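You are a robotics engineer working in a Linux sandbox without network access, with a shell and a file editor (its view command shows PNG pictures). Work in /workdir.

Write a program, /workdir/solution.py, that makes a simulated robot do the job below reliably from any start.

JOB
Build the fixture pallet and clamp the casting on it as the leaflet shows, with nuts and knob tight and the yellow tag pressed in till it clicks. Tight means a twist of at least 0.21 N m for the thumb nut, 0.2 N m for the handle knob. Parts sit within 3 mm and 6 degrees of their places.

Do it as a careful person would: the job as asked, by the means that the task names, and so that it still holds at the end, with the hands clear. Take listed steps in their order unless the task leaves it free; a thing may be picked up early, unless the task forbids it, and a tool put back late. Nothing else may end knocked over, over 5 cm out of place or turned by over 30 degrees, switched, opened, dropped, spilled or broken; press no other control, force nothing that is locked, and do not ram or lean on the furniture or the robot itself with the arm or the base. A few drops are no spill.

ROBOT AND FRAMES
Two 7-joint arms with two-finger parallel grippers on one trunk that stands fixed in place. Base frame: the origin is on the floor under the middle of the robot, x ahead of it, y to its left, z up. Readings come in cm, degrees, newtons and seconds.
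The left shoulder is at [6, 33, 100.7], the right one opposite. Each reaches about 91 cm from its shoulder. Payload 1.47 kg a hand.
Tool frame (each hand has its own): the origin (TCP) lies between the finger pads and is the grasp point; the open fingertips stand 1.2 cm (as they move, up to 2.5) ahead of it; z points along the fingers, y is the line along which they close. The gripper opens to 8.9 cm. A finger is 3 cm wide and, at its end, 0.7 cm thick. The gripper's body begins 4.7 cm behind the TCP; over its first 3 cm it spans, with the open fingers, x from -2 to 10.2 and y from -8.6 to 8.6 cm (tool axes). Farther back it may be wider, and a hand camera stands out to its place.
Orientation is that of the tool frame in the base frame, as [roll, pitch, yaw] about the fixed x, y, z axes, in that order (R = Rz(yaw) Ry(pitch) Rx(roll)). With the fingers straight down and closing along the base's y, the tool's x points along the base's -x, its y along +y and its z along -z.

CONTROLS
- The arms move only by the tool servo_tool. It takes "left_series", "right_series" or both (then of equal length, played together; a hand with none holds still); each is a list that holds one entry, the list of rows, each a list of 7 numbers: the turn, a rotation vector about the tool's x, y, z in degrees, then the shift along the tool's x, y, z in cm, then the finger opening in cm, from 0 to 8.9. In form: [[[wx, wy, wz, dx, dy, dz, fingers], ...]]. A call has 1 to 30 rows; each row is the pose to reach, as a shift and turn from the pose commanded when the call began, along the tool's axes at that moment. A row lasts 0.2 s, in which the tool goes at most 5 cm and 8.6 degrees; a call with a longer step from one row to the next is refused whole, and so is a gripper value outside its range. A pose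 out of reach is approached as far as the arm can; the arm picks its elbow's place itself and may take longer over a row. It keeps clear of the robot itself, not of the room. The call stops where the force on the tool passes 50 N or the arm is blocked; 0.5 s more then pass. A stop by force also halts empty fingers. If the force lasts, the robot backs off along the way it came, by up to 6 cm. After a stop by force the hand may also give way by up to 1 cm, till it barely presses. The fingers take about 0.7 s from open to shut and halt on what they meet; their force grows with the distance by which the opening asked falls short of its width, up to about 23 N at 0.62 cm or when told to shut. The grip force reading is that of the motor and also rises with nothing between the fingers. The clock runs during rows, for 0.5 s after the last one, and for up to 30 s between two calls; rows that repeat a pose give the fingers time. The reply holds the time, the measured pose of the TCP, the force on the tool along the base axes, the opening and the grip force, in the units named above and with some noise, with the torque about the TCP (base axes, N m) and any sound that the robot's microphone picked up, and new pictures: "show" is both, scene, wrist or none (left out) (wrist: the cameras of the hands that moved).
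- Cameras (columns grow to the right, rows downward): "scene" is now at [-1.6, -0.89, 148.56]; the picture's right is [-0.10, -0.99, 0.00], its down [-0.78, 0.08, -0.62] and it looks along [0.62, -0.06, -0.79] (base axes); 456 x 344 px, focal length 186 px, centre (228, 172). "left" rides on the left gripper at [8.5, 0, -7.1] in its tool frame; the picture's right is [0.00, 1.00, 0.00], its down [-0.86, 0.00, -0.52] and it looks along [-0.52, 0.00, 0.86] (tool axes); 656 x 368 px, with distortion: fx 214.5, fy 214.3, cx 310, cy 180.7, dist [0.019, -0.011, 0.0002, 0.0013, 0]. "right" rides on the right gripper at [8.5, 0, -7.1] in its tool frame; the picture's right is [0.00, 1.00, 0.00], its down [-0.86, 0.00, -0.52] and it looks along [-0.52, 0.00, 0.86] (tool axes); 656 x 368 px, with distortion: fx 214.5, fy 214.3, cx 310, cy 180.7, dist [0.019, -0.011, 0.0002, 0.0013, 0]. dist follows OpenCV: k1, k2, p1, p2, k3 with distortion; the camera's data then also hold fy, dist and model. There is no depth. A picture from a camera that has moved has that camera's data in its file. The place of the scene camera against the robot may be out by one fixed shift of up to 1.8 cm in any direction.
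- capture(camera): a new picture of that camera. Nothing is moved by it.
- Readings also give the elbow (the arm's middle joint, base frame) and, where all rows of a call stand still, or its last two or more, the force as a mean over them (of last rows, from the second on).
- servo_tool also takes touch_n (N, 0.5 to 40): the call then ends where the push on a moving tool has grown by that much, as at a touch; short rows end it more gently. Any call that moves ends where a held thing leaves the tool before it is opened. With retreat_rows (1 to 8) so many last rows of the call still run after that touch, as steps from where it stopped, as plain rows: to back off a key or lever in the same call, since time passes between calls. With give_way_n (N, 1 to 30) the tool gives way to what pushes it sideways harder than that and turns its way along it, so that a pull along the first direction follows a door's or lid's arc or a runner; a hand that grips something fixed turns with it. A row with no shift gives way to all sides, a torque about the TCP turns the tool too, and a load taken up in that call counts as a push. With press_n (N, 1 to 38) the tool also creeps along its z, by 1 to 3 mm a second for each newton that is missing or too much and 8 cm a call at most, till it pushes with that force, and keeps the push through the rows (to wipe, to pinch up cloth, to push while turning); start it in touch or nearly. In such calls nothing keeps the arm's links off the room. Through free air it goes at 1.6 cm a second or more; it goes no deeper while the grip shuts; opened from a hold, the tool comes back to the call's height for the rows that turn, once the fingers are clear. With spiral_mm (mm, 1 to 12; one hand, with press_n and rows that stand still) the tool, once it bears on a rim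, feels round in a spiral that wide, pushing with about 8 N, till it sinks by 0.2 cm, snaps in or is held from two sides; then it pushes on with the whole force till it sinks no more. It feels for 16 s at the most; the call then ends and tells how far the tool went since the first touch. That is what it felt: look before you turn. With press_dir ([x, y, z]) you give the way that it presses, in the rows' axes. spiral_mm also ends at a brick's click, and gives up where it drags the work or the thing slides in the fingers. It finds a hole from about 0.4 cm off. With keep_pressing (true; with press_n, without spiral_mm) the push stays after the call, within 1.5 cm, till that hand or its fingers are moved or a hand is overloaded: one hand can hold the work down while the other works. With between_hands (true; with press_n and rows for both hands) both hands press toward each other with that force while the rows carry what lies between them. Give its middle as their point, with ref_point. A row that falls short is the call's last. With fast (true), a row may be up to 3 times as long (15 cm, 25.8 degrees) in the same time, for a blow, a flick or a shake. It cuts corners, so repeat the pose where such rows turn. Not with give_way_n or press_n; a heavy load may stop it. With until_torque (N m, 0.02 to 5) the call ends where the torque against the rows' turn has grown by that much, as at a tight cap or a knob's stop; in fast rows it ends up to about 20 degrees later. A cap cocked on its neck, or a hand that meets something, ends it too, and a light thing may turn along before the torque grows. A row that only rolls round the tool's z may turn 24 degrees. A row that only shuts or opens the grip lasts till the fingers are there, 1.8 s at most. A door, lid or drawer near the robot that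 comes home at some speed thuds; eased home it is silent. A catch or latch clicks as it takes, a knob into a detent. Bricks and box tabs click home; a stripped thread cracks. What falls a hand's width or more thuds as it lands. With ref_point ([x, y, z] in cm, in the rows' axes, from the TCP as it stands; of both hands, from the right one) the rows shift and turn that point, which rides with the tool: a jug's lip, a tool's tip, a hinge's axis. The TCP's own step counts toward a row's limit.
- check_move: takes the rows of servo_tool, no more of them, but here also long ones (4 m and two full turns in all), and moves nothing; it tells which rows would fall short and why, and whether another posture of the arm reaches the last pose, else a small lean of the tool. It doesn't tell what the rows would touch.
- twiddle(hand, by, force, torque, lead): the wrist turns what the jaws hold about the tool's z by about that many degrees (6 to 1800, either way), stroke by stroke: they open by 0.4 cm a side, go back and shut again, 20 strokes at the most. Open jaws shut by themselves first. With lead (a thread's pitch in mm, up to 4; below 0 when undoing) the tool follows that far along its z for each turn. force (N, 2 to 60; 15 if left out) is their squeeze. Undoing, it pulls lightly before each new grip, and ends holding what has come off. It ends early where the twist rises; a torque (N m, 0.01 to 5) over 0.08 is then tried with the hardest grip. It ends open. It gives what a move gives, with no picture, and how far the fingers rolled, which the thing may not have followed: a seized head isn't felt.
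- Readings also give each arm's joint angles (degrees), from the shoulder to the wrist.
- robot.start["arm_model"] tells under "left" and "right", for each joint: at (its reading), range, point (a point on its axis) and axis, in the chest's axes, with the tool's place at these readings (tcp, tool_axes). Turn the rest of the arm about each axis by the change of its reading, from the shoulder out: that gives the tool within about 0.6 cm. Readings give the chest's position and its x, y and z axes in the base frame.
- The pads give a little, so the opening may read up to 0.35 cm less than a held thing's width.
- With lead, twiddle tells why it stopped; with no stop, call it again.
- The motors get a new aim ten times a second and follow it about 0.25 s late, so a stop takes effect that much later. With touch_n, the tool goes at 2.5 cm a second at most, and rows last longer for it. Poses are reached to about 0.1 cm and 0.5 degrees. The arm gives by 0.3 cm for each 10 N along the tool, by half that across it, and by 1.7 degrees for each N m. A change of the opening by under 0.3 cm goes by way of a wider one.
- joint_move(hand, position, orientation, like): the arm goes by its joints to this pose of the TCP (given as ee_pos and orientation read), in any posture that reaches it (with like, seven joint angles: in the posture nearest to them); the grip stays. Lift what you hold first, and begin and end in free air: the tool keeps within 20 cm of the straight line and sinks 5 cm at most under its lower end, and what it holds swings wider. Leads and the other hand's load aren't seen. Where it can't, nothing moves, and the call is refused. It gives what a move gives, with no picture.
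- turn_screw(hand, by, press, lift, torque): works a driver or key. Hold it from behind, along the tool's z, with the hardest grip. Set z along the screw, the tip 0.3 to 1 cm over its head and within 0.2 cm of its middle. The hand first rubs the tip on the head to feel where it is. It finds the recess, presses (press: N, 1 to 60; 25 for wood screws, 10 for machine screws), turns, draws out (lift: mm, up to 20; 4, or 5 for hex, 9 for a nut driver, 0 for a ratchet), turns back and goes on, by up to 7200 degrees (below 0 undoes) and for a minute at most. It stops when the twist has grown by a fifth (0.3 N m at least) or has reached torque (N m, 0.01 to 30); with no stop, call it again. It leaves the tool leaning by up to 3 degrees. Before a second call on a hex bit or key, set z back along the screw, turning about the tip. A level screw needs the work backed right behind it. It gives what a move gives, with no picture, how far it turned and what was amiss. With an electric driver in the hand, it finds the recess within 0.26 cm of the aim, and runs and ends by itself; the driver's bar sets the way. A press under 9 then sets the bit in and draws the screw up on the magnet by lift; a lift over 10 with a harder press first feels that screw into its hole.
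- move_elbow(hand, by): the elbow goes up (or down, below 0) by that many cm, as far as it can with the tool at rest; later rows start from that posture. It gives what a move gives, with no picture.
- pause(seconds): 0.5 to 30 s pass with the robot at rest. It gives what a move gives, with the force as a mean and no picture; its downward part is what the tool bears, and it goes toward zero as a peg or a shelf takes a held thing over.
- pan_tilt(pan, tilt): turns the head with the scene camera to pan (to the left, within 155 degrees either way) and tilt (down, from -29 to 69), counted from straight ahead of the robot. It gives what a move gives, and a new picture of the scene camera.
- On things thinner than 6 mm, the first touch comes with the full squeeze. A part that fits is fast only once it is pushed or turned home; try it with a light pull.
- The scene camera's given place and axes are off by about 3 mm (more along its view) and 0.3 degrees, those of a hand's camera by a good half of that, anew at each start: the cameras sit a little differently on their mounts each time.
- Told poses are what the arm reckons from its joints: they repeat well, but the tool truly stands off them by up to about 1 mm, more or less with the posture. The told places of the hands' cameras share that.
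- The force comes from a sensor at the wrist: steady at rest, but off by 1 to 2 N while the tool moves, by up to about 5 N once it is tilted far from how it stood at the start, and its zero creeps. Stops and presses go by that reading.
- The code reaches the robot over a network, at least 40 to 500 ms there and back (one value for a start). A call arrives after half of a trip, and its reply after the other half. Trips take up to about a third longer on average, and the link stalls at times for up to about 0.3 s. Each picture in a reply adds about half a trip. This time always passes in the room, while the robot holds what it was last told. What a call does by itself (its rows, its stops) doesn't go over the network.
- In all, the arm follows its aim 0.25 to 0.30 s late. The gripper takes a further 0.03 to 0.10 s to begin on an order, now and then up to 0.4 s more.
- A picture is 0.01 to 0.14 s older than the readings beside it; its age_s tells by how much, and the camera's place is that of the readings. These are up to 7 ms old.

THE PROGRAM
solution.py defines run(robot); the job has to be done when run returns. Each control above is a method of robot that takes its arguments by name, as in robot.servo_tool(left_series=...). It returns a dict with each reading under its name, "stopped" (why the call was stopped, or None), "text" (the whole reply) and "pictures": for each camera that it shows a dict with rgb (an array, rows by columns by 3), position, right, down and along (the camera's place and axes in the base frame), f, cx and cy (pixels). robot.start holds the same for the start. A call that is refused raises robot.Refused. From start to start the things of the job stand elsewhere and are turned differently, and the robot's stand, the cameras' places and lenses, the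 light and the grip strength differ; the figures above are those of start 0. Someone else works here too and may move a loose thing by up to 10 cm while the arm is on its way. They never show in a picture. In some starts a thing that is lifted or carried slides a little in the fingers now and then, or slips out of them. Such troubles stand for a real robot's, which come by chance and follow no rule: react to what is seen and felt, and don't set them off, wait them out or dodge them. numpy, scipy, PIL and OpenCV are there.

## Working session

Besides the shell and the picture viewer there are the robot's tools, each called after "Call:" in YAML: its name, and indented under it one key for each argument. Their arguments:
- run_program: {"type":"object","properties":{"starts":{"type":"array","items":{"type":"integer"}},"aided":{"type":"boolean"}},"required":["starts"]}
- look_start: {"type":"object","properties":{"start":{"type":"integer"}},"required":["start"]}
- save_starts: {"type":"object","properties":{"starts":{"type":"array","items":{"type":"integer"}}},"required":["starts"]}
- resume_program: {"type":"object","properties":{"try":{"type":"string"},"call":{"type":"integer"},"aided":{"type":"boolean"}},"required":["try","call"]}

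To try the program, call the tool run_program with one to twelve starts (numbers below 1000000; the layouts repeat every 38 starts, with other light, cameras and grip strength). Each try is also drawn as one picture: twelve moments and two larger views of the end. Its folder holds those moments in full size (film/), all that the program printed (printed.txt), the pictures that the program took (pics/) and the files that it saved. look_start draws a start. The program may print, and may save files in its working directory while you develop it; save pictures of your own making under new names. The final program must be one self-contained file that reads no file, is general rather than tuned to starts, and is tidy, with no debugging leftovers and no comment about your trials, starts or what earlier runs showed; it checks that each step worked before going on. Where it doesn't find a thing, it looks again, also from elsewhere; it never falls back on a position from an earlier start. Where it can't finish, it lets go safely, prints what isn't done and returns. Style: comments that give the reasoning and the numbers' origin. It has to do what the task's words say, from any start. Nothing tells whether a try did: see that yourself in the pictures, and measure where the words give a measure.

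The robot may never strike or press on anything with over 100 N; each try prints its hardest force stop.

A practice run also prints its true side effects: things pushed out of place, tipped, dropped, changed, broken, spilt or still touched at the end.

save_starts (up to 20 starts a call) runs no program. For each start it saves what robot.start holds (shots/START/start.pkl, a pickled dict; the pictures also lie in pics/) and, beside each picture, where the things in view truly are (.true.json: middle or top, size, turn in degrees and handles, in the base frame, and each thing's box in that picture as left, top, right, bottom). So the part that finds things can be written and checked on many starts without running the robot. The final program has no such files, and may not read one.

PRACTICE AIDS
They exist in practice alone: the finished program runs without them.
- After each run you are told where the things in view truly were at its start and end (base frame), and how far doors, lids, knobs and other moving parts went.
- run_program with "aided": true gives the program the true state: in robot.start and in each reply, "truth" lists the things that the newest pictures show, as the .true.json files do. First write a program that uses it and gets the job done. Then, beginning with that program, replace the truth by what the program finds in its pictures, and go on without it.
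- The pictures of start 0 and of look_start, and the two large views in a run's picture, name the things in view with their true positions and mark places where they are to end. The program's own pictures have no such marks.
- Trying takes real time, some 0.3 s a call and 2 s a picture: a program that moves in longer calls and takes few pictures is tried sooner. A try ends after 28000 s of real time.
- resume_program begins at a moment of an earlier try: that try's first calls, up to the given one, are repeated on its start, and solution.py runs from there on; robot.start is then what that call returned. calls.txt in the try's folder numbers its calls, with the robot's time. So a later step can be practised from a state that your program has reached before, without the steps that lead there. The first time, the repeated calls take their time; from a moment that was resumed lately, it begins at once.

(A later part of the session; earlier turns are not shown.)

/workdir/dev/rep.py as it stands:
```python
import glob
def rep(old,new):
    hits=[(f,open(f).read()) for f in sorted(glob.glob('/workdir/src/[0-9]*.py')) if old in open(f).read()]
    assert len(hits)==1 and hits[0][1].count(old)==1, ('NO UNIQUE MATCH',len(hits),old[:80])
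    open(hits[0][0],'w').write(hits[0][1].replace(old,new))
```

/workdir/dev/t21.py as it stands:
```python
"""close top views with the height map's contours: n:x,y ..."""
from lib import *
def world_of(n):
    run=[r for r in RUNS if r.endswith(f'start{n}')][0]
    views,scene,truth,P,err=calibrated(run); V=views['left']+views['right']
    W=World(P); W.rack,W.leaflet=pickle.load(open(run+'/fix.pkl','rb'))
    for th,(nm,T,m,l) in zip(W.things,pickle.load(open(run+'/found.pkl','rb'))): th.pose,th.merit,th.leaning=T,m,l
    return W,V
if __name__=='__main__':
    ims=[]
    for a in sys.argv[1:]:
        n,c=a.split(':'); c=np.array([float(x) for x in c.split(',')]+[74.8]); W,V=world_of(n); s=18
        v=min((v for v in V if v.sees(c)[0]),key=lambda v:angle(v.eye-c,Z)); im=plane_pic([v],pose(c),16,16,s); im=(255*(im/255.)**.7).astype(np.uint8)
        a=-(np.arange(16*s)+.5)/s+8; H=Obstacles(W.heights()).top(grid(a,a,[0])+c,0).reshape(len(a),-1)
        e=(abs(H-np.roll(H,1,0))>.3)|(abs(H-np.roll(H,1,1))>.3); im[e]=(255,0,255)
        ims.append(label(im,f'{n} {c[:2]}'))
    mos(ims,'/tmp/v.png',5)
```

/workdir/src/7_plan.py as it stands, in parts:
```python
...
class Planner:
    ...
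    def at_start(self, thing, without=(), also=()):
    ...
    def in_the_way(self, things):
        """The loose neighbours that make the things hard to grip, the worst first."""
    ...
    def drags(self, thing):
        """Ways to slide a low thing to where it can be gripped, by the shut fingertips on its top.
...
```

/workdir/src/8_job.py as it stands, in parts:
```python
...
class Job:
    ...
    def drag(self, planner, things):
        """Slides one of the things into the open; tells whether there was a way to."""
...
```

```bash
cd /workdir; cat src/5_find.py
```

```text
# ---------------------------------------------------------------- the table and what lies on it

# The studs in the pallet's frame: x, y and the height of the tip over the plate.
CENTRE_STUD, HANDLE_STUD = np.array([0, 0, 8.45]), np.array([-15.2, 0, 2.75])
CLAMP_STUDS = np.array([[9.5, 7.55, 11.55], [-9.5, -7.55, 11.55]])
DOWELS = np.array([[-15.2, 3.2, 0.9], [-15.2, -3.2, 0.9]])
TONGUE = -0.3           # the top of the pallet's tongue against the plate
CELL = 0.2              # of the height map

UPRIGHT, LYING, ON_SIDE, INVERTED = np.eye(3), turn(Y * 90), turn(X * 90), turn(X * 180)
PROPPED = turn(Y * 61)      # a nut or the tag on the rims of both its head and its stem
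# How each part can rest: its axes, and the turn about the vertical after which it looks the same (0: any turn).
RESTS = {
    POST: [(UPRIGHT, 0), (LYING, 360), (INVERTED, 0)],
    TAG: [(UPRIGHT, 0), (INVERTED, 0), (LYING, 360), (PROPPED, 360)],
    DATUM: [(UPRIGHT, 0), (LYING, 360)],
    PILLAR: [(UPRIGHT, 0), (LYING, 180)],
    SPIGOT: [(UPRIGHT, 0), (INVERTED, 0)],
    NUT: [(UPRIGHT, 0), (LYING, 360), (INVERTED, 0), (PROPPED, 360)],
    BLOCK: [(UPRIGHT, 180), (ON_SIDE, 180)],
    KNOB: [(UPRIGHT, 0), (INVERTED, 0), (LYING, 360)],
    SLEEVE: [(UPRIGHT, 0), (LYING, 180)],
    CASTING: [(UPRIGHT, 36)],
    FINGER: [(UPRIGHT, 360), (ON_SIDE, 360)],
    WASHER: [(UPRIGHT, 0)],
}


# The merit that a part usually exceeds when it is fitted in the right attitude.
SURE = {POST: 0.5, TAG: 0.55, DATUM: 0.5, PILLAR: 0.7, SPIGOT: 0.65, NUT: 0.58, BLOCK: 0.6, KNOB: 0.42, SLEEVE: 0.55,
        CASTING: 0.65, FINGER: 0.62, WASHER: 0.7}
INVENTORY = [POST] * 4 + [NUT] * 3 + [SLEEVE, FINGER, WASHER] * 2 + [TAG, DATUM, PILLAR, SPIGOT, BLOCK, KNOB, CASTING]


class Thing:
    def __init__(self, shape, T=None, merit=0.0):
        self.shape, self.pose, self.merit = shape, T, merit
        self.leaning = self.perched = False     # on an edge; part of the way down its bush or stud
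        self.checked = self.moved = self.placed = False

    @property
    def place(self):
        return self.pose[:3, 3]


class World:
    """What is known of the table: the pallet, the rack, the leaflet and the parts."""

    def __init__(self, pallet):
        self.pallet, self.rack, self.leaflet = pallet, None, None
        self.things = [Thing(shape) for shape in INVENTORY]
        self.blanks = []        # (shape, place) where a closer look showed no such part

    def on_pallet(self, point):
        return apply(self.pallet, [point])[0]

    def others(self, thing=None):
        return [other for other in self.things if other.pose is not None and other is not thing]

    def loose(self, shape=None):
        return [thing for thing in self.things if not thing.placed and shape in (None, thing.shape)]

    def on_rack(self, places):
        return apply(self.rack, np.pad(places, ((0, 0), (0, 1))))

    def on_table(self, points, margin=0):
        """The table runs from 24.5 before the pallet's middle and 60 to either side; the leaflet closes it off."""
        x, y, _ = np.moveaxis(apply(inverse(self.pallet), points), -1, 0)
        inside = (x > margin - 24.5) & (x < 32) & (abs(y) < 60 - margin)
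        if self.leaflet is not None:
            q = apply(inverse(self.leaflet), points)
            inside &= (q[..., 2] > margin) | (abs(q[..., 1]) > 23.5 + margin)
        return inside

    def floor(self, points, shape=None):
        """The height of the table, rack, pallet or casting that a part of that shape would rest on at points."""
        x, y, _ = np.moveaxis(apply(inverse(self.pallet), points), -1, 0)
        height = np.where((abs(x) < 12.5) & (abs(y) < 8.75), PLATE,
                          np.where((abs(x + 15) < 2.7) & (abs(y) < 4.6), PLATE + TONGUE, TABLE))
        if self.rack is not None:
            q = apply(inverse(self.rack), points)
            height = np.where((abs(q[..., 0]) < 15.5) & (abs(q[..., 1]) < 13.5), TABLE + 1.6, height)
        casting = self.things[-1]
        if casting.pose is not None and shape is not CASTING:
            inside = np.linalg.norm(points[..., :2] - casting.place[:2], axis=-1) < 9.1
            height = np.where(inside, casting.place[2] - 1.2, height)
        return height

    def gap(self, shape, poses):
        """How far the part hangs over what is under it (below 0: sinks in). Stems and washers may be in the rack."""
        inner = apply(poses, shape.surface * (0.9, 0.9, 1))     # a hair's overlap with an edge bears nothing
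        gap = (apply(poses, shape.surface)[..., 2] - self.floor(inner, shape)).min(-1)
        if self.rack is not None:
            local = apply(inverse(self.rack), poses[:, :3, 3])[:, None, :2]
            upright = poses[:, 2, 2] > 0.97
            if shape in (POST, TAG, DATUM):
                gap += (shape.solids[0][1] - shape.low) * (upright & (np.linalg.norm(local - RACK_HOLES, axis=2).min(1) < 0.6))
            if shape is WASHER:     # the pins have a collar 0.8 high
                gap -= 0.8 * (np.linalg.norm(local - RACK_PINS, axis=2).min(1) < 0.6)
        return gap

    def settled(self, shape, poses):
        return pose(poses[:, :3, 3] - np.outer(self.gap(shape, poses), Z), poses[:, :3, :3])

    def find_rack(self, views):
        places = grid(span(-25, 25, 2), span(-55, 55, 2), [TABLE + 0.8 - PLATE])
        poses = self.pallet @ pose(places)
        start = poses[match(RACK, poses, views, 3, 4)[1].argmax()]
        start, _ = fit(RACK, start, views, (2, 2, 0, 0, 0, 5))
        self.rack, score = fit(RACK, start, views, (0.4, 0.4, 0, 0, 0, 1.5))
        if score < 0.25:
            self.rack = None
        return self.rack is not None

    def find_leaflet(self, views, scene):
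        """It stands behind the pallet, leaning back by 30 degrees; the head sees all of it, the hands its foot."""
        sheet = spin(Y, -60) @ pose((15.9, 0, 0))
        starts = grid(span(12, 34, 1), span(-36, 36, 1.5), span(-20, 20, 4))
        poses = self.pallet @ pose(np.c_[starts[:, :2], np.full(len(starts), TABLE - PLATE)],
                                   turn(np.outer(starts[:, 2], Z))) @ sheet
        best = poses[np.argsort(-merit(LEAFLET, poses, [scene], 1.5, 2))[:200]]
        start = best[merit(LEAFLET, best, views + [scene], 3, 2).argmax()]
        self.leaflet, score = fit(LEAFLET, start, views + [scene], (1, 1.2, 0, 0, 0, 3), rounds=9)
        return score

    def studs(self):
        return apply(self.pallet, np.vstack([CENTRE_STUD, HANDLE_STUD, CLAMP_STUDS, DOWELS]))

    def heights(self, without=(), also=()):
        """A map of the top of everything; cell (i, j) lies at x = i CELL, y = j CELL - 100."""
        top = np.full((int(130 / CELL), int(200 / CELL)), TABLE, np.float32)

        def cover(points, height):
            outline = cv2.convexHull(np.round((points[:, 1::-1] + (100, 0)) / CELL).astype(np.int32))
            x, y, w, h = cv2.boundingRect(outline)
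            patch = top[max(y, 0):y + h, max(x, 0):x + w]
            mask = np.zeros(patch.shape, np.uint8)
            if mask.size:
                cv2.fillConvexPoly(mask, outline - np.int32([max(x, 0), max(y, 0)]), 1)
                patch[mask > 0] = np.maximum(patch[mask > 0], height)

        cover(apply(self.pallet, grid((-12.5, 12.5), (-8.75, 8.75), [0])), PLATE)
        cover(apply(self.pallet, grid((-17.7, 0), (-4.6, 4.6), [0])), PLATE + TONGUE)
        cover(apply(self.pallet, grid((0, 14.3), (-5.5, 5.5), [0])), TABLE + 1.8)      # the base under it
        for sign in (1, -1):        # what stands on the neighbouring tables
            cover(apply(self.pallet, grid((-25, 50), (70 * sign, 80 * sign), [0])), TABLE + 22)
        for x, y, z in self.studs():
            cover(circle(0.4, 0, 8, x, y), z)
        if self.rack is not None:
            cover(apply(self.rack, grid((-15.5, 15.5), (-13.5, 13.5), [0])), TABLE + 1.6)
            for x, y in RACK_PINS:
                cover(apply(self.rack, circle(0.4, 0, 8, x, y)), TABLE + (2.9 if x < 0 else 5.0))
        if self.leaflet is not None:
            for up in span(-15.5, 15.5, 1.0):       # in strips, with 0.5 to spare and the stand behind
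                strip = apply(self.leaflet, grid([up], (-21.5, 21.5), [0.5]))
                cover(np.vstack([strip, strip + 12 * unit(self.leaflet[:3, 0] * (1, 1, 0))]), strip[0, 2] + 0.9)
        for thing in self.things + list(also):
            if thing.pose is None or thing in without:
                continue
            if thing.shape is CASTING:
                for a in range(0, 360, 6):
                    for inner, height in ((9.0, 1.7), (8.0, -0.4)):     # the wall thickens towards the floor
                        cover(apply(thing.pose @ spin(Z, a), grid((inner, 10.1), (-0.6, 0.6), [0])), thing.place[2] + height)
                for x, y, _ in LUGS:
                    cover(apply(thing.pose, circle(0.65, 1.7, 8, x, y)), thing.place[2] + 1.7)
                cover(apply(thing.pose, circle(9.1, 0, 40)), thing.place[2] - 1.2)
                cover(apply(thing.pose, circle(4.75, 0, 24)), thing.place[2] - 0.8)
                continue
            for size, low, high in thing.shape.solids + ([(0.87, 1, 2.7)] if thing.shape.ball else []):
                points = apply(thing.pose, grid((-size[0], size[0]), (-size[1], size[1]), (low, high)) if np.ndim(size)
                               else np.vstack([circle(size, low, 16), circle(size, high, 16)]))
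                cover(points, points[:, 2].max())
        return top

    def hide(self, views, others):
        """Marks in the views what the tall ones among the other parts cover."""
        bodies = [apply(thing.pose, thing.shape.surface[::3]) for thing in others if thing.shape is not CASTING]
        bodies = [points for points in bodies if points[:, 2].max() > TABLE + 4]
        for view in views:
            view.hide(bodies)

    def possible(self, shape, poses, others):
        """Which poses lie on the table and clear of the studs, of the other parts and of the rack's and pallet's sides."""
        points = apply(poses, shape.inside[::2])
        clear = self.on_table(poses[:, None, :3, 3]) & (points[..., 2] > self.floor(points, shape) - 0.1)
        for other in others:
            if np.linalg.norm(poses[:, :3, 3] - other.place, axis=1).min() < shape.radius + other.shape.radius + 1:
                local = apply(inverse(other.pose), points)
                clear &= ~other.shape.holds(local, 0.15)
                if other.shape is CASTING:      # something may have fallen into it, but not into its wall
                    clear &= (abs(np.hypot(local[..., 0], local[..., 1]) - 9.6) > 1.3) | (local[..., 2] < -3)
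        pins = self.studs()[:4, :2]
        if self.rack is not None and shape not in (WASHER, SLEEVE):
            pins = np.vstack([pins, self.on_rack(RACK_PINS)[:, :2]])
        apart_by = np.linalg.norm(poses[:, None, :2, 3] - pins, axis=2).min(1)
        return clear.all(1) & ((apart_by > 0.9) | (poses[:, 2, 3] > PLATE + 3))

    def refine(self, shape, start, views, slack=0.4, leaning=False):
        """Fits a part near start: resting as it is there or, if leaning, in any attitude that touches the floor."""
        views = nearest(views, start[:3, 3])
        if not views:
            return start, -1.0
        swing = np.degrees(slack / shape.radius) * 1.2
        if leaning:
            return fit(shape, start, views, (slack, slack, slack, swing, swing, 0 if shape.round else swing),
                       start[:3, :3], rounds=9, cost=lambda T: 0.4 * np.maximum(abs(self.gap(shape, T)) - 0.15, 0))
        still = shape.round and abs(start[2, 2]) > 0.99
        for _ in range(2):      # once more if it turns out to stand on something else
            T, score = fit(shape, start, views, (slack, slack, 0, 0, 0, 0 if still else swing))
            start = self.settled(shape, T[None])[0]
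            if abs(start[2, 3] - T[2, 3]) < 0.1:
                return T, score
        return T, score - 0.1

    def polish(self, shape, start, views):
        """Like refine, from five starts: an edge is easily taken for its shadow's or for the next one of the part."""
        starts = pose(np.vstack([np.zeros(3), circle(0.6, 0, 4) @ turn(Z * bearing(start[:3, 0] + start[:3, 2])).T])) @ start
        return max((self.refine(shape, T, views, 0.25) for T in starts), key=lambda result: result[1])

    def sure(self, thing):
        """Whether a thing fits well, and is not a small one so near an edge that it may be leaning on it."""
        edge = np.ptp(self.floor(apply(thing.pose, thing.shape.surface * 1.35))) > 0.5
        return thing.merit > SURE[thing.shape] and not (edge and thing.shape in (NUT, TAG, FINGER))

    def lean(self, thing, views):
        """Tries whether a part that fits poorly at rest fits better leaning, as against the rack's edge."""
        shape = thing.shape
        views = nearest(views, thing.place)
        poses = pose(thing.place + RANDOM.normal(0, 0.5, (2500, 3)), Rotation.random(2500, RANDOM).as_matrix())
        poses = self.settled(shape, poses)
        poses = poses[np.argsort(-merit(shape, poses, views, 1.5, 2))]
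        starts = [thing.pose] + list(poses[:3])
        T, score = max((self.refine(shape, start, views, 0.3, True) for start in starts), key=lambda r: r[1])
        # Chance alone gains a little from a slight lean.
        if score > thing.merit + (0.15 if abs(T[2, :3] if shape is FINGER else T[2, 2]).max() > 0.97 else 0.05):
            thing.pose, thing.merit, thing.leaning = T, score - 0.05, True

    def search(self, shape, views, others, near=None, radius=14, rests=None, count=3):
        """Candidates for a part, best first, from a sweep over the ways it can rest at every free place."""
        step = 1.0 if shape is BLOCK else 0.6
        places = apply(self.pallet, grid(span(-25, 32, step), span(-60, 60, step), [TABLE - PLATE]))
        places = places[self.on_table(places) & (near is None or np.linalg.norm(places[:, :2] - near[:2], axis=1) < radius)]
        places[:, 2] = self.floor(places, shape)
        found = []
        for axes, period in rests or RESTS[shape]:
            middles = places - Z * (shape.surface @ axes.T)[:, 2].min()
            if self.rack is not None and axes is UPRIGHT and shape in (WASHER, SLEEVE, POST, TAG, DATUM):
                fixtures = self.on_rack(RACK_PINS if shape in (WASHER, SLEEVE) else RACK_HOLES)
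                middles = np.vstack([middles, self.settled(shape, pose(fixtures))[:, :3, 3]])
            yaws = np.arange(0, period, min(20, 50 / shape.radius)) if period and shape is not CASTING else [0]
            # Where every turn has to be tried, only the likelier places can be afforded.
            middles = middles[promising(shape, middles, views, 2000 if len(yaws) > 1 else None)]
            poses = pose(middles[:, None], turn(np.outer(yaws, Z)) @ axes).reshape(-1, 4, 4)
            poses = poses[self.possible(shape, poses, others)] if len(poses) else poses
            if not len(poses):
                continue
            poses = poses[np.argsort(-merit(shape, poses, views, 3, 4))[:1500]]
            poses = poses[np.argsort(-merit(shape, poses, views, 1.5, 2))]
            for _ in range(count):
                if len(poses):
                    thing = Thing(shape, *self.refine(shape, poses[0], views))
                    if period == 360 and thing.merit > 0.2:     # the sweep is too coarse to tell the ends apart
                        other = Thing(shape, *self.refine(shape, end_for_end(shape, thing.pose), views))
                        thing = max(thing, other, key=lambda t: t.merit)
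                    if 0.25 < thing.merit < SURE[shape] + 0.1:
                        thing = max(thing, Thing(shape, *self.polish(shape, thing.pose, views)), key=lambda t: t.merit)
                    thing.merit -= 0.15 * sum(s is shape and np.linalg.norm(p - thing.place) < 3 for s, p in self.blanks)
                    if self.possible(shape, thing.pose[None], others)[0]:
                        found.append(thing)
                    poses = poses[np.linalg.norm(poses[:, :2, 3] - poses[0, :2, 3], axis=1) > 1.5]
        return sorted(found, key=lambda thing: -thing.merit)

    def identify(self, wanted, views, near=None, radius=14):
        """Gives poses to the wanted things, as far as the views show them.

        Parts that are easily told go first, since each takes its place from the rest. Standing posts hide much,
        so they come early; lying ones are hard to see and come late.
        """
        for thing in wanted:
            thing.pose, thing.merit, thing.checked, thing.perched = None, 0.0, False, False
        order = [CASTING], [BLOCK], [SPIGOT], [PILLAR], [SLEEVE], [WASHER], [DATUM], [POST], [FINGER], [NUT, TAG], [POST], [KNOB]
        for i, kinds in enumerate(order):
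            early = kinds in order[i + 1:]
            group = [thing for thing in wanted if thing.shape in kinds and thing.pose is None]
            if not group:
                continue
            others = self.others()
            shapes = [shape for shape in kinds if any(thing.shape is shape for thing in group)]
            self.hide(views, others)
            found = []
            for stage in ['upright'] + ([] if early else ['fallen', 'leaning']):
                for shape in shapes:
                    rests = RESTS[shape][:1] if stage == 'upright' else RESTS[shape][1:]
                    if stage != 'leaning' and rests:
                        found += self.search(shape, views, others, near, radius, rests, len(group) + 2)
                if stage == 'leaning':
                    for thing in apart(found)[:len(group) + 1]:
                        if thing.shape in (PILLAR, FINGER, NUT, TAG, WASHER, DATUM) and thing.merit > -0.1 and not self.sure(thing):
                            for twin in [Thing(shape, thing.pose, -1.0) for shape in shapes if shape is not thing.shape] + [thing]:
                                self.lean(twin, views)
                                found.append(twin)
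                best = apart(found, [thing.shape for thing in group])
                if sum(map(self.sure, best)) == len(group):
                    break
            for thing in group:
                mine = next((t for t in best if t.shape is thing.shape and t.merit > (0.9 if early else 0.45) * SURE[t.shape]), None)
                if mine:
                    best.remove(mine)
                    thing.pose, thing.merit, thing.leaning = mine.pose, mine.merit, mine.leaning


def apart(candidates, shapes=None):
    """The best candidates that don't overlap; with shapes, one for each entry at the most."""
    kept, shapes = [], shapes and list(shapes)
    for thing in sorted(candidates, key=lambda t: -t.merit / SURE[t.shape]):
        inside = apply(thing.pose, np.vstack([thing.shape.inside, [0, 0, 0]]))
        if (shapes is None or thing.shape in shapes) and \
                not any(k.shape.holds(apply(inverse(k.pose), inside), 0.2).mean() > 0.2 for k in kept):
            kept.append(thing)
            if shapes is not None:
                shapes.remove(thing.shape)
    return kept


def end_for_end(shape, T):
    """The same lying part with its ends swapped, its main body staying where it is."""
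    middle = pose(Z * np.mean(shape.solids[0][1:]))
    body = T @ middle
    return pose(body[:3, 3], turn(Z * 180) @ body[:3, :3]) @ inverse(middle)


def nearest(views, place, count=4):
    return sorted((v for v in views if v.sees(place)[0]), key=lambda v: np.linalg.norm(v.eye - place))[:count]


def promising(shape, middles, views, count):
    """Indices of the middles that are worth a closer look: of the part's colour, with edges round about."""
    sums = np.zeros((3, len(middles)))
    for view in views:
        shown = np.flatnonzero(view.sees(middles))
        if len(shown):
            u, v, _ = view.project(middles[shown])
            sums[:, shown] += sample(view.around(shape.colour), u[None], v[None])[0].T
    colour, busy = sums[:2] / (sums[2] + 0.01)
    if count is None and shape.colour in ('light', 'steel'):       # they have the table's colour
        return np.flatnonzero(sums[2] > 0.5)
    order = np.argsort(-busy * colour)[:count]
    return order[colour[order] > 0.2]
```

```bash
cd /workdir; cat src/1_base.py src/2_shapes.py; cat dev/footer.py; cat dev/t12.py dev/t22.py dev/s.py
```

```text
"""Builds the fixture pallet and clamps the casting on it, in the leaflet's order.

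Lengths are in cm, angles in degrees and forces in N. A pose is a 4 x 4 matrix in the base frame.
"""
import contextlib
import functools
import itertools
import re

import cv2
import numpy as np
from scipy.optimize import least_squares
from scipy.spatial.transform import Rotation, Slerp

# ---------------------------------------------------------------- geometry

X, Y, Z = np.eye(3)
TABLE = 74.0                        # height of the table top
CAMERA = np.array([8.5, 0, -7.1])   # a hand's camera in its tool frame
RANDOM = np.random.default_rng(0)


def unit(v):
    return v / (np.linalg.norm(v, axis=-1, keepdims=True) + 1e-9)


def turn(vector):
    """The rotation matrix (or matrices) for a rotation vector in degrees."""
    return Rotation.from_rotvec(vector, degrees=True).as_matrix()


def turn_of(matrix):
    return Rotation.from_matrix(matrix).as_rotvec(degrees=True)


def pose(place=(0, 0, 0), axes=np.eye(3)):
    """One pose, or a stack of them if places or axes are stacked."""
    place, axes = np.asarray(place, float), np.asarray(axes, float)
    T = np.zeros(np.broadcast_shapes(place.shape[:-1], axes.shape[:-2]) + (4, 4))
    T[..., :3, :3], T[..., :3, 3], T[..., 3, 3] = axes, place, 1
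    return T


def spin(axis, degrees):
    """A pose that only turns."""
    return pose(axes=turn(np.multiply.outer(degrees, axis)))


def inverse(T):
    return np.linalg.inv(T)


def apply(T, points):
    return np.asarray(points) @ np.swapaxes(T[..., :3, :3], -1, -2) + T[..., None, :3, 3]


def angle(a, b):
    return np.degrees(np.arccos(np.clip(np.sum(unit(a) * unit(b), -1), -1, 1)))


def bearing(v):
    return np.degrees(np.arctan2(v[..., 1], v[..., 0]))


def wrap(degrees, period=360):
    return (degrees + period / 2) % period - period / 2


def align(a, b):
    """The shortest rotation vector that takes direction a to b."""
    return unit(np.cross(a, b)) * angle(a, b)[..., None]


def grid(*axes):
    return np.stack(np.meshgrid(*axes, indexing='ij'), -1).reshape(-1, len(axes))


def span(low, high, step):
    return np.linspace(low, high, int(np.ceil((high - low) / step)) + 1)


def box_points(low, high, step):
    """Points on the faces of a box."""
    points = grid(*[span(a, b, step) for a, b in zip(low, high)])
    return points[(np.isclose(points, low) | np.isclose(points, high)).any(1)]


def circle(radius, z, count, x=0, y=0):
    a = np.arange(count) * 2 * np.pi / count
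    return np.c_[x + radius * np.cos(a), y + radius * np.sin(a), np.full(count, z)]


def fingertip(opening):
    """How far the fingertips stand ahead of the TCP: they swing on links 5.5 long, from 2.5 to 1.2."""
    return np.sqrt(5.5 ** 2 - ((opening - 1.7) / 2) ** 2) - 3.0


def gripper_boxes(opening):
    """The hand as boxes (low corner, high corner) in the tool frame, as the other hand's camera shows it."""
    g, t = opening / 2, fingertip(opening)
    finger = [((-1.2, g, t - 0.5), (1.2, g + 0.7, t)),              # the pad's end has cut corners
              ((-1.6, g, t - 1.1), (1.6, g + 0.7, t - 0.4)),
              ((-1.6, g, t - 4.4), (1.6, g + 1.25, t - 1.1)),
              ((-1.7, g, t - 5.6), (1.7, g + 2.7, t - 4.0)),        # knuckle and links
              ((-1.9, min(g, 1.5), -7.0), (1.9, g + 4.3, t - 5.6))]
    mirrored = [((a[0], -b[1], a[2]), (b[0], -a[1], b[2])) for a, b in finger]
    body = [((-2.3, -5.2, -7.7), (2.3, 5.2, -4.7)),
            ((-3.7, -5.2, -15.0), (3.7, 5.2, -7.7)),
            ((-6.0, -2.5, -15.0), (-3.7, 2.5, -8.4)),               # connector
            ((3.7, -2.5, -14.0), (6.8, 2.5, -9.2)),                 # bracket
            ((6.8, -2.4, -12.3), (11.2, 2.4, -6.5)),                # camera
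            ((-4.6, -4.6, -30.0), (4.6, 4.6, -15.0))]               # wrist
    return np.array(finger + mirrored + body)


# ---------------------------------------------------------------- the parts

class Shape:
    """A part's model, about the middle of its bounding box, with z as its axis.

    solids: cylinders (radius, bottom, top) and boxes ((half x, half y), bottom, top).
    rims: circles (radius, z) or (radius, z, x, y) that show as edges.
    inside: points that show the part's colour from any side.
    ball: (radius, z) of a sphere on the axis.  lines: straight edges other than those of the boxes.
    """

    def __init__(self, name, colour, solids, rims, inside, round=True, ball=None, lines=(), step=0.3):
        self.name, self.colour, self.solids, self.round, self.ball = name, colour, solids, round, ball
        self.inside = np.array(inside, float)
        lines, surface = list(lines), []
        for size, low, high in solids:
            if np.ndim(size):
                corners = grid((-size[0], size[0]), (-size[1], size[1]), (low, high))
                lines += [(a, b) for a, b in itertools.combinations(corners, 2) if (a != b).sum() == 1]
                surface.append(box_points(corners[0], corners[-1], 0.8))
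            else:
                # Seen from +x, as facing() arranges, a cylinder's sides lie at +-y.
                lines += [((0, y, low), (0, y, high)) for y in (-size, size) if round]
                surface += [circle(size, z, int(6 + 7 * size)) for z in span(low, high, 0.8)]
                surface += [circle(r, high, int(1 + 7 * r)) for r in np.arange(0, size, 0.9)]
        if ball:
            surface += [circle(ball[0] * np.cos(a), ball[1] + ball[0] * np.sin(a), 10) for a in (0, np.pi / 4, np.pi / 2)]
        self.surface = np.vstack(surface)
        self.radius = np.linalg.norm(self.surface, axis=1).max()
        self.low, self.high = self.surface[:, 2].min(), self.surface[:, 2].max()

        def ring(radius, middle, axes=np.eye(3)):
            points = circle(radius, 0, max(10, int(2 * np.pi * radius / step)))
            return np.c_[points @ axes.T + middle, np.cross(Z, points) @ axes.T * 2 * np.pi / len(points)]

        # Each row of an outline is a point and the short step along the edge that it stands for.
        edges = [ring(radius, (*(middle or (0, 0)), z)) for radius, z, *middle in rims]
        for a, b in np.array(lines, float):
            n = int(np.ceil(np.linalg.norm(b - a) / step))
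            edges.append([(*(a + (b - a) * (i + 0.5) / n), *((b - a) / n)) for i in range(n)])
        edges, outlines = np.vstack(edges), []
        for up, about in grid(np.arange(-90, 91, 6), [0] if round else np.arange(15, 360, 30)):
            towards = turn(Z * about) @ turn(Y * (90 - up))
            rows = np.vstack([edges, ring(ball[0], Z * ball[1], towards)]) if ball else edges
            rays = unit(20 * towards[:, 2] - rows[:, :3]) * np.geomspace(0.15, 6, 14)[:, None, None]
            outlines.append(rows[~self.holds(rows[:, :3] + rays, -0.07).any(0)])
        self.outlines = np.zeros((len(outlines), max(map(len, outlines)), 6), np.float32)
        for padded, rows in zip(self.outlines, outlines):
            padded[:len(rows)] = rows

    def holds(self, points, margin=0):
        """Which points, given in the part's frame, lie inside it."""
        x, y, z = np.moveaxis(points, -1, 0)
        radius = np.hypot(x, y)
        within = [(z > low - margin) & (z < high + margin) &
                  ((abs(x) < size[0] + margin) & (abs(y) < size[1] + margin) if np.ndim(size) else radius < size + margin)
                  for size, low, high in self.solids]
        return np.any(within + ([np.hypot(radius, z - self.ball[1]) < self.ball[0] + margin] if self.ball else []), 0)

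    def facing(self, poses, eye):
        """The poses, with round parts turned to face the eye, and which of the outlines shows from there."""
        local = np.einsum('nij,ni->nj', poses[:, :3, :3], eye - poses[:, :3, 3])
        up = np.round((180 - angle(local, Z)) / 6).astype(int)
        if not self.round:
            return poses, 12 * up + (bearing(local) // 30).astype(int) % 12
        (c, s), turned = unit(local[:, :2] + 1e-6).T[..., None], poses.copy()
        turned[..., 0], turned[..., 1] = c * poses[..., 0] + s * poses[..., 1], c * poses[..., 1] - s * poses[..., 0]
        return turned, up


def rings(radius, *heights):
    return np.vstack([circle(radius, z, 6) for z in heights])


# Colours by log red/green, log blue/green and log brightness against the table. The bounds are wide,
# since cast and exposure differ from picture to picture.
COLOURS = {
    'red': lambda r, b, v: ramp(r, 0.5, 0.8) * ramp(b, -0.5, -0.35),
    'orange': lambda r, b, v: ramp(r, 0.3, 0.5) * ramp(-b, 0.15, 0.3),
    'yellow': lambda r, b, v: ramp(-b, 0.35, 0.7) * ramp(-r, -0.45, -0.3),
    'brass': lambda r, b, v: ramp(-b, 0.15, 0.35) * ramp(b, -1.15, -0.8) * ramp(-r, -0.45, -0.3),
    'olive': lambda r, b, v: ramp(-b, 0.02, 0.09) * ramp(-v, -0.15, 0.05) * ramp(b, -0.45, -0.3),
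    'blue': lambda r, b, v: ramp(b - r, 0.3, 0.55),
    'dark': lambda r, b, v: ramp(-v, 0.35, 0.7),
    'steel': lambda r, b, v: ramp(r - b, -0.9, -0.6) * ramp(b - r, -0.6, -0.35) * ramp(v, -1.2, -0.85),
    'light': lambda r, b, v: ramp(-abs(b - r), -0.45, -0.25) * ramp(v, -0.6, -0.3),
}
BRIGHT = ('red', 'orange', 'yellow', 'brass')

# Sizes as measured with the hand cameras and the finger gap.
POST = Shape('rest post', 'steel', [(1.05, -2.2, 3.3), (0.58, -3.3, -2.2)],
             [(1.0, 3.28), (1.12, -2.15), (0.55, -3.3)], rings(0.4, -1.2, 0.6, 2.4, 3.2))
TAG = Shape('tag', 'yellow', [(1.2, -0.25, 0.85), (0.8, -0.85, -0.25)], [(1.15, 0.83), (1.17, -0.25), (0.78, -0.85)],
            np.vstack([rings(0.7, 0.4), rings(0.1, 0.7)]), step=0.2)
DATUM = Shape('datum ball', 'dark', [(0.9, -1.6, -0.1), (0.56, -2.7, -1.6), (0.3, -0.1, 1.0)],
              [(0.88, -0.1), (0.88, -1.6), (0.55, -2.68)], rings(0.45, -1.5, -0.9), ball=(0.87, 1.82), step=0.2)
PILLAR = Shape('centre pillar', 'red', [(1.78, -2.3, 2.3)],
               [(r, z) for r in (1.77, 0.46) for z in (-2.28, 2.28)], rings(1.3, -1.8, 0, 1.8))
SPIGOT = Shape('locating spigot', 'light', [(3.95, -1.45, -0.3), (3.5, -0.3, 0.2), (1.7, 0.2, 1.45)],
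               [(3.95, -1.45), (3.93, -0.32), (3.5, 0.2), (1.7, 0.2), (1.62, 1.42), (0.37, 1.42), (0.4, -1.45)],
               rings(2.6, 0), step=0.45)
NUT = Shape('thumb nut', 'brass', [(1.38, -0.2, 0.8), (0.82, -0.8, -0.2)],
            [(1.35, 0.72), (1.35, -0.17), (0.8, -0.78), (0.43, 0.76), (0.43, -0.78)],
            np.vstack([rings(1.05, 0.05, 0.55), rings(0.55, -0.55)]), step=0.22)
BLOCK = Shape('handle block', 'olive', [((4.7, 2.4), -1.1, 1.1)],
              [(0.48, z, x, 0) for x in (-3.2, 0, 3.2) for z in (-1.08, 1.08)],
              grid((-4, -1.6, 1.6, 4), (-1.6, 1.6), [0.5]), round=False, step=0.45)
KNOB = Shape('handle knob', 'steel', [(1.35, -0.2, 1.15), (1.0, 1.15, 1.55), (0.92, -1.55, -0.2)],
             [(1.0, 1.52), (1.33, 1.13), (1.32, -0.18), (0.92, -1.55)], rings(0.6, 1.0), step=0.22)
SLEEVE = Shape('clamp sleeve', 'steel', [(0.9, -4.45, 4.45)],
               [(r, z) for r in (0.89, 0.44) for z in (-4.43, 4.43)], rings(0.4, -3, 0, 2.5))
LUGS = circle(10.3, 1.7, 10)
CASTING = Shape('casting', 'light', [(9.4, -1.7, -1.2)],
                [(10.0, 1.7), (9.1, 1.7), (4.0, -0.8), (4.72, -0.8)] + [(0.28, 1.7, x, y) for x, y, _ in LUGS],
                rings(6.5, -1), round=False, step=0.6)
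FINGER = Shape('clamp finger', 'orange', [((2.4, 0.9), -0.5, 0.5)], [(0.45, z, -1.1, 0) for z in (-0.5, 0.5)],
               grid((-2.0, 0, 1, 2.0), (-0.5, 0.5), [0]), round=False, step=0.22)
WASHER = Shape('clamp washer', 'steel', [(1.15, -0.25, 0.25)],
               [(r, z) for r in (1.14, 0.48) for z in (-0.25, 0.25)], rings(0.8, 0), step=0.2)

RACK_HOLES = np.array([[12, 10.5], [4.5, 10.5], [4.5, 3.5], [4.5, -3.5], [4.5, -10.5], [-3, -10.5]])
RACK_PINS = grid((-11.5, 12), (-3.5, -10.5))
RACK = Shape('rack', 'blue', [((15.5, 13.5), -0.8, 0.8)], [(0.72, 0.8, x, y) for x, y in RACK_HOLES],
             grid(span(-14, 14, 4), span(-12, 12, 4), [0.8]), round=False, step=1.0)
LEAFLET = Shape('leaflet', 'light', [((15.4, 21), -0.05, 0.05)], [],
                grid((-14.5, -4.8, 13), span(-20.5, 20.5, 4), [0]), round=False, step=1.5)



# ================================================================ development only
import base64, os, pickle, time, traceback, zlib
np.set_printoptions(precision=2, suppress=True, linewidth=200)
DEV = dict(n=0, t=0.0, snaps=[], sheet=0, mishaps=0, job=None, real=time.time(), cpu=time.process_time())
SHAPES = {s.name: s for s in RESTS}
Thing.__repr__ = lambda t: f'<{t.shape.name} ' + ('?' if t.pose is None else f'{t.place} z{t.pose[:3, 2]} yaw {bearing(t.pose[:3, 0]):.0f} m{t.merit:.2f}' + ' lean' * t.leaning + ' placed' * t.placed) + '>'
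World.__repr__ = lambda w: '\n    '.join([f'rack {None if w.rack is None else (w.rack[:3, 3], bearing(w.rack[:3, 0]))} leaflet {w.leaflet[:3, 3]}'] + [repr(t) for t in w.things])
Plan.__repr__ = lambda p: f'{p.thing} {p.side} cost {p.cost:.1f} ' + (f'final {p.final} lean {angle(p.grasp[:3, 2], -Z):.0f}->{angle((p.goal @ inverse(p.hold))[:3, 2], -Z):.0f} w {p.width} hold {p.hold[:3, 3]} goal {p.goal[:3, 3]}' if np.isfinite(p.cost) else '')


class Spy:
    def __init__(self, robot):
        self.robot, self.start, self.Refused = robot, robot.start, robot.Refused

    def __getattr__(self, name):
        def call(**k):
            short = {a: (f'{len(b[0])}rows last {np.round(b[0][-1], 2).tolist()}' if a.endswith('series') else b) for a, b in k.items() if b != 'none'}
            try:
                r = getattr(self.robot, name)(**k)
            except Exception as e:
                note('REFUSED', name, short, e)
                raise
            DEV['n'] += 1
            DEV['t'] = r.get('time_s', DEV['t'])
            sides = [s for s in SIDES if s + '_series' in k or k.get('hand') == s]
            text = ' | '.join(l for l in r['text'].splitlines() if not l.startswith(('left_', 'right_', 'time_s', 'chest', 'head')) and 'joints allow' not in l)
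            DEV['truth'] = r.get('truth') or DEV.get('truth')
            for s in sides:
                arm = DEV['job'].arms[s]
                if arm.held and r.get('truth'):
                    at = pose(np.array(r[s + '_ee_pos']) - arm.error, Rotation.from_euler('xyz', r[s + '_orientation'], degrees=True).as_matrix())
                    text = true_of(arm.held.shape, at @ arm.hold, at[:3, :3]) + ' ' + text
            with open('calls.log', 'a') as f:
                f.write(f"{DEV['n']} t={DEV['t']} real={time.time() - DEV['real']:.0f} {name} {short} " + ' '.join(
                    f"p={r[s + '_ee_pos']} o={r[s + '_orientation']} F={r[s + '_force']} T={r[s + '_torque']} gap={r[s + '_finger_gap']} j={r[s + '_joint angles']}" for s in sides) + f' {text}\n')
            return r
        return call


def true_of(shape, T, axes=np.eye(3)):
    mine = [t for t in DEV.get('truth') or [] if shape.name in t['name']]
    t = min(mine, key=lambda t: np.linalg.norm(t['centre'] - T[:3, 3]), default=None)
    if t is None or np.linalg.norm(t['centre'] - T[:3, 3]) > 6:
        return ''
    return f"TRUE{(t['centre'] - T[:3, 3]) @ axes} tilt {t['tilt']}/{angle(T[:3, 2], Z):.0f}" + ('' if shape.round else f" yaw {wrap(t['yaw'] - bearing(T[:3, 0]), 36 if shape is CASTING else 180):.0f}")


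def note(*a):
    with open('notes.txt', 'a') as f:
        f.write(f"[{DEV['n']} {DEV['t']:.0f}s cpu{time.process_time() - DEV['cpu']:.0f}] " + ' '.join(f'{x:.2f}' if isinstance(x, float) else str(x) for x in a) + '\n')
    if a[0] == 'MISHAP':
        DEV['mishaps'] += 1
        if DEV['mishaps'] >= CONFIG.get('mishaps', 99):
            raise SystemError('too many mishaps')


def snap(text, shape, T, view, prior=None, size=200):
    k = DEV['sheet'] * 40 + len(DEV['snaps'])
    note(f'  snap{k}', shape.name, text, true_of(shape, T))
    pickle.dump(dict(k=k, text=text, shape=shape.name, T=T, prior=prior, told=view.told, mount=view.mount, free=cv2.imencode('.png', view.open)[1], call=DEV['n']), open('snaps.pkl', 'ab'))
    u, v, d = view.project(T[None, :3, 3])
    half = (shape.radius * 1.3 + .8) * view.K[0, 0] / d[0]
    s = size / 2 / half
    A = np.array([[s, 0, size / 2 - s * u[0]], [0, s, size / 2 - s * v[0]]])
    im = (255 * (cv2.warpAffine(view.rgb[:, :, ::-1], A, (size, size), flags=cv2.INTER_CUBIC) / 255.) ** .8).astype(np.uint8)
    TT, E = shape.facing(T[None], view.eye)
    E = shape.outlines[E]
    u, v, _ = view.project(E[..., :3], TT)
    for a, b, w in zip(u[0], v[0], np.abs(E[..., 3:]).sum(-1)[0]):
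        if w:
            cv2.circle(im, (int((a * s + A[0, 2]) * 16), int((b * s + A[1, 2]) * 16)), 12, (255, 0, 255), -1, cv2.LINE_AA, 4)
    for c, w in (((0, 0, 0), 3), ((0, 255, 255), 1)):
        cv2.putText(im, f"{k} c{DEV['n']} {' '.join(text.split()[:2])}", (2, 12), 0, .42, c, w)
    DEV['snaps'].append(im)
    ims = DEV['snaps'] + [0 * im] * (-len(DEV['snaps']) % 8)
    cv2.imwrite(f"snaps{DEV['sheet']}.jpg", np.vstack([np.hstack(ims[i:i + 8]) for i in range(0, len(ims), 8)]), [cv2.IMWRITE_JPEG_QUALITY, 92])
    if len(DEV['snaps']) == 40:
        DEV['snaps'], DEV['sheet'] = [], DEV['sheet'] + 1


def checkpoint(job, step):
    w = job.world
    state = dict(n=DEV['n'], step=STEPS.index(step), pallet=w.pallet, rack=w.rack, leaflet=w.leaflet,
                 things=[{k: v for k, v in vars(t).items() if k not in ('shape', 'views')} for t in w.things],
                 arms={s: (a.mount, a.error, a.aim, a.opening) for s, a in job.arms.items()})
    pickle.dump(state, open(f"state{state['step']:02d}.pkl", 'wb'))
    note(f"=== step {state['step']} {step.shape.name} real {time.time() - DEV['real']:.0f}")


def restore(job, state):
    job.world = w = World(state['pallet'])
    w.rack, w.leaflet, DEV['n'] = state['rack'], state['leaflet'], state['n']
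    for t, d in zip(w.things, state['things']):
        vars(t).update(d)
    for s, a in job.arms.items():
        a.mount, a.error, a.aim, a.opening = state['arms'][s]
        a.read(a.reply)


def begin(job, left):
    DEV['job'] = job
    if 'steps' in CONFIG:
        left[:] = [STEPS[i] for i in CONFIG['steps']]
    if 'state' in CONFIG:
        state = pickle.loads(zlib.decompress(base64.b64decode(CONFIG['state'])))
        left[:] = [s for s in left if STEPS.index(s) >= state['step']]
        job.survey = lambda: restore(job, state)


_run = run


def run(robot):
    try:
        _run(Spy(robot))
    except Exception:
        note('CRASH', traceback.format_exc())
        print(traceback.format_exc()[-100:])
    note('END real', time.time() - DEV['real'])
    print(f"sim {DEV['t']:.0f} real {time.time() - DEV['real']:.0f} cpu {time.process_time() - DEV['cpu']:.0f} calls {DEV['n']}")
"""offline planner test: plays the whole job on the survey data with ideal moves"""
from lib import *
cv2.setNumThreads(1)
class A: pass
def note(*a): pass
def one(run):
    views,scene,truth,P,err=calibrated(run); W=World(P); W.rack,W.leaflet=pickle.load(open(run+'/fix.pkl','rb'))
    for th,(n,T,m,l) in zip(W.things,pickle.load(open(run+'/found.pkl','rb'))): th.pose,th.merit,th.leaning=T,m,l
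    arms={s:A() for s in SIDES}
    for s in SIDES: arms[s].at=PARKED[s]; arms[s].side=s
    J=Job.__new__(Job); J.world=W; J.arms=arms
    out=[f'{run.split("start")[1]} {P[0,3]:.0f},{P[1,3]:.0f}:']; t0=time.time(); worst=[0]; hops=[0]
    def show(p):
        a,b=angle(p.grasp[:3,2],-Z),angle((p.goal@inverse(p.hold))[:3,2],-Z); worst[0]=max(worst[0],p.cost,3.5*(max(a,b)>31))
        out.append(f'{p.side[0]}{p.cost:.1f}'+(f'[{a:.0f},{b:.0f}]' if a>1 or b>1 else ''))
    def aside(th):
        p=Planner(W,arms,th.shape).best([th]); out.append(f'<{th.shape.name.split()[-1][:4]} ')
        if p.cost<LAST_RESORT: show(p); th.pose=p.goal; th.leaning=False; th.moved=True; hops[0]+=1
        out.append('>'); worst[0]=9; return p.cost<LAST_RESORT
    def fetch(pl,things):
        for _ in range(6):
            p=pl.best(things)
            if p.cost>LAST_RESORT:
                if any(aside(o) for o in pl.in_the_way(things)): continue
                c,th,arm,tool,shift=min((w for t in things for w in pl.drags(t)),key=lambda w:w[0],default=[np.inf]*5)
                if c<LAST_RESORT:
                    out.append(f'DRAG({c:.1f} {th.place[:2]} {shift[:2]} {arm.side[0]}@{angle(tool[:3,2],-Z):.0f})'); worst[0]=9
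                    T=pose(shift)@th.pose
                    if th.leaning: T=W.settled(th.shape,pose(T[:3,3],turn(Z*bearing(T[:3,0])))[None])[0]
                    th.pose,th.leaning=T,False; continue
            break
        return p
    def set_down(p):
        out.append(f'<pre {p.thing.shape.name.split()[-1][:4]} '); worst[0]=9
        if np.isfinite(p.cost): show(p); p.thing.pose=p.goal; p.thing.leaning=False; p.thing.moved=True; hops[0]+=1
        else: out.append('INF')
        out.append('>')
    J.fetch,J.set_down=fetch,set_down
    for st in STEPS:
        seat=P@st.seat; pl=Planner(W,arms,st.shape,st)
        things=[t for t in W.loose(st.shape) if t.pose is not None]
        before=len(out); worst[0]=0; out.append(' '+st.shape.name.split()[-1][:4]+':')
        if not things: out.append('NONE'); continue
        if st.shape in (SLEEVE,CASTING): J.clear_round()
        for hop in range(7):
            p=fetch(pl,things)
            if not np.isfinite(p.cost): worst[0]=9; out.append(f'INF(goal {pl.at_goal(())[1].min():.1f}, start {[round(float(pl.at_start(t)[1].min()),1) for t in things]} {[t.place.round(1).tolist() for t in things]})'); break
            show(p)
            p.thing.pose=p.goal; p.thing.leaning=False; p.thing.moved=True; things=[p.thing]
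            if p.final: break
            out.append('>'); hops[0]+=1
        p.thing.pose=seat; p.thing.placed=True
        if st.screwed:
            try:
                arm,tool,stroke=J.screwing_grip(p.thing,seat); out.append(f'({arm.side[0]}{stroke}@{angle(tool[:3,2],-Z):.0f})'); worst[0]=max(worst[0],3.5*(stroke<100))
            except Mishap as m: out.append('(NOSCREW)'); worst[0]=9
        if worst[0]<3.5: del out[before:]
    return ''.join(out)+f' hops {hops[0]} {time.time()-t0:.0f}s'
if __name__=='__main__':
    from multiprocessing import Pool
    with Pool(2) as p:
        for o in p.imap(one,RUNS if len(sys.argv)<2 else [r for r in RUNS if r.split('start')[1] in sys.argv[1:]]): print(o)
"""why no plan: n:step:x,y[:shape step]"""
from t21 import *
class A: pass
def setup(n,k):
    W,V=world_of(n); arms={s:A() for s in SIDES}
    for s in SIDES: arms[s].at=PARKED[s]; arms[s].side=s
    return W,arms
def play(W,k,keep):
    for st in STEPS[:k]:
        things=[t for t in W.things if t.shape is st.shape and not t.placed and t.pose is not None and t is not keep]
        if things: things[0].pose=W.pallet@st.seat; things[0].placed=True
def desc(shape,g):
    H,Wd,C=grips(shape); T=H[g]; return f'(p{np.degrees(np.arctan2(np.hypot(T[0,2],T[1,2]),-T[2,2])):.0f} w{Wd[g]} t{T[:3,3]} c{C[g]:.1f})'
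if __name__=='__main__':
  for a in sys.argv[1:]:
    n,k,c,*o=a.split(':'); k=int(k); c=np.array([float(x) for x in c.split(',')]); W,arms=setup(n,k); st=STEPS[int(o[0]) if o else k]
    th=min((t for t in W.things if t.shape is st.shape and t.pose is not None),key=lambda t:np.linalg.norm(t.place[:2]-c)); play(W,k,th)
    pl=Planner(W,arms,st.shape,st)
    starts,table=pl.at_start(th); print('==',a,st.shape.name,th.place,th.pose[:3,2],'lean' if th.leaning else '')
    ok=np.flatnonzero(np.isfinite(table).any((0,1))); print(' start ok',len(ok),[desc(st.shape,g)+f'{table[:,:,g].min():.1f}' for g in ok[np.argsort(table[:,:,ok].min((0,1)))][:4]])
    ok2=np.flatnonzero(np.isfinite(pl.at_goal([th])[1]).any((0,1))); print(' goal ok',len(ok2),'common',len(set(ok)&set(ok2)), 'best', pl.best([th]).cost,'aside',Planner(W,arms,st.shape).best([th]).cost)
"""compact summary of runs: s.py 013 [start]"""
import sys,glob,re
for d in sorted(glob.glob(f'/workdir/runs/{sys.argv[1]}_start{sys.argv[2] if len(sys.argv)>2 else "*"}')):
    print('##',d.split('/')[-1]); out=[];cur=None
    for l in open(d+'/notes.txt'):
        m=re.match(r'\[(\d+) (\d+)s cpu(\d+)\] +(.*)',l)
        if not m: continue
        n,t,_,x=m.groups(); t=int(t)
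        if x.startswith('=== step') or x.startswith('END'):
            real=float(x.split()[-1])
            if cur: out.append(f"{cur['h']}@{cur['n']} {t-cur['t']}s/{real-cur['r']:.0f} "+re.sub(r'(p{4,})',lambda m:f'p*{len(m.group(1))} ',cur['e']))
            cur=dict(h=x.split()[2]+x.split()[-3][:4] if x[0]=='=' else '',t=t,n=n,e='',r=real)
        elif cur is None: continue
        elif x.startswith('gripped'): cur['e']+='G'
        elif x.startswith('insert'): cur['e']+='p'
        elif x.startswith('second look'): cur['e']+='2'
        elif x.startswith('thread'): cur['e']+='t'
        elif x.startswith('stroke'): cur['e']+='.'
        elif x.startswith('slide'): cur['e']+=' SLIDE '
        elif x.startswith('fitted'): cur['e']+=' ['+' '.join(x.split()[-2:])+']'
        elif x.startswith(('MISHAP','CRASH','REFUSED','the tag','seek','survey again','notice')): cur['e']+=f' <{n}:{x[:48]}> '
    print(' | '.join(out))
```

```bash
cd /workdir/dev; cat > /tmp/e.py <<'EOF'
from rep import rep
rep("""        usable = grip_costs <= np.percentile(grip_costs, 10)
        for costs in table.min((0, 1)), to_go.min(0) + grip_costs:
            good = np.flatnonzero(costs < costs.min() + 5)
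            usable[good[np.argsort(grip_costs[good])[:max(150, len(good) // 2)]]] = True
""","""        usable = grip_costs <= np.median(grip_costs) + 0.3
        for costs in table.min((0, 1)), to_go.min(0) + grip_costs:
            good = np.flatnonzero(costs < costs.min() + 5)
            usable[good[np.argsort(grip_costs[good])[:150]]] = True
""")
rep("""            if plan.cost > LAST_RESORT and (any(map(self.move_aside, planner.in_the_way(things))) or self.drag(planner, things)):
                continue
""","""            if plan.cost > LAST_RESORT and (any(map(self.move_aside, planner.in_the_way(things))) or self.drag(planner, things)):
                continue
""")
rep("""        cost, thing, arm, tool, shift = min((way for thing in things for way in planner.drags(thing)),
                                            key=lambda way: way[0], default=[np.inf] * 5)
""","""        stuck = [thing for thing in things if planner.at_start(thing)[1].min() > LAST_RESORT]
        cost, thing, arm, tool, shift = min((way for thing in stuck for way in planner.drags(thing)),
                                            key=lambda way: way[0], default=[np.inf] * 5)
""")
EOF
PYTHONPATH=. python /tmp/e.py; sed -i 's/for t in things for w in pl.drags(t))/for t in things if pl.at_start(t)[1].min()>LAST_RESORT for w in pl.drags(t))/' t12.py; time python t12.py 21 31; python t22.py 31:8:73.5,-11; python t21.py 31:73.5,-11
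```

```text
21 53,11: post:r6.7[15,15]>r3.4[60,30] slee:DRAG(3.2 [44.27 -2.22] [3. 0.] l@15)<pre fing r4.8>l2.9[30,30] hops 2 24s
31 63,1: tag:<slee r2.9>r2.4[15,15] ball:r3.6[45,45] fing:r5.8>l2.9[15,15] fing:r3.6 nut:INF(goal 0.0, start [2.7] [[73.5, -11.0, 74.8]])(r300@0) hops 2 35s
== 31:8:73.5,-11 thumb nut [ 73.53 -11.05  74.8 ] [ 0. -0. -1.] 
 start ok 7 ['(p150 w2.75 t[-0.22  0.   -2.08] c1.0)2.4', '(p150 w2.75 t[ 0.22  0.   -2.08] c1.0)2.4', '(p135 w2.75 t[-0.83  0.   -1.94] c1.0)2.7', '(p165 w2.75 t[ 0.4   0.   -2.06] c1.0)3.6']
 goal ok 84 common 0 best inf aside 5.690157845006299
real	0m36.966s
user	0m54.366s
sys	0m0.934s
```

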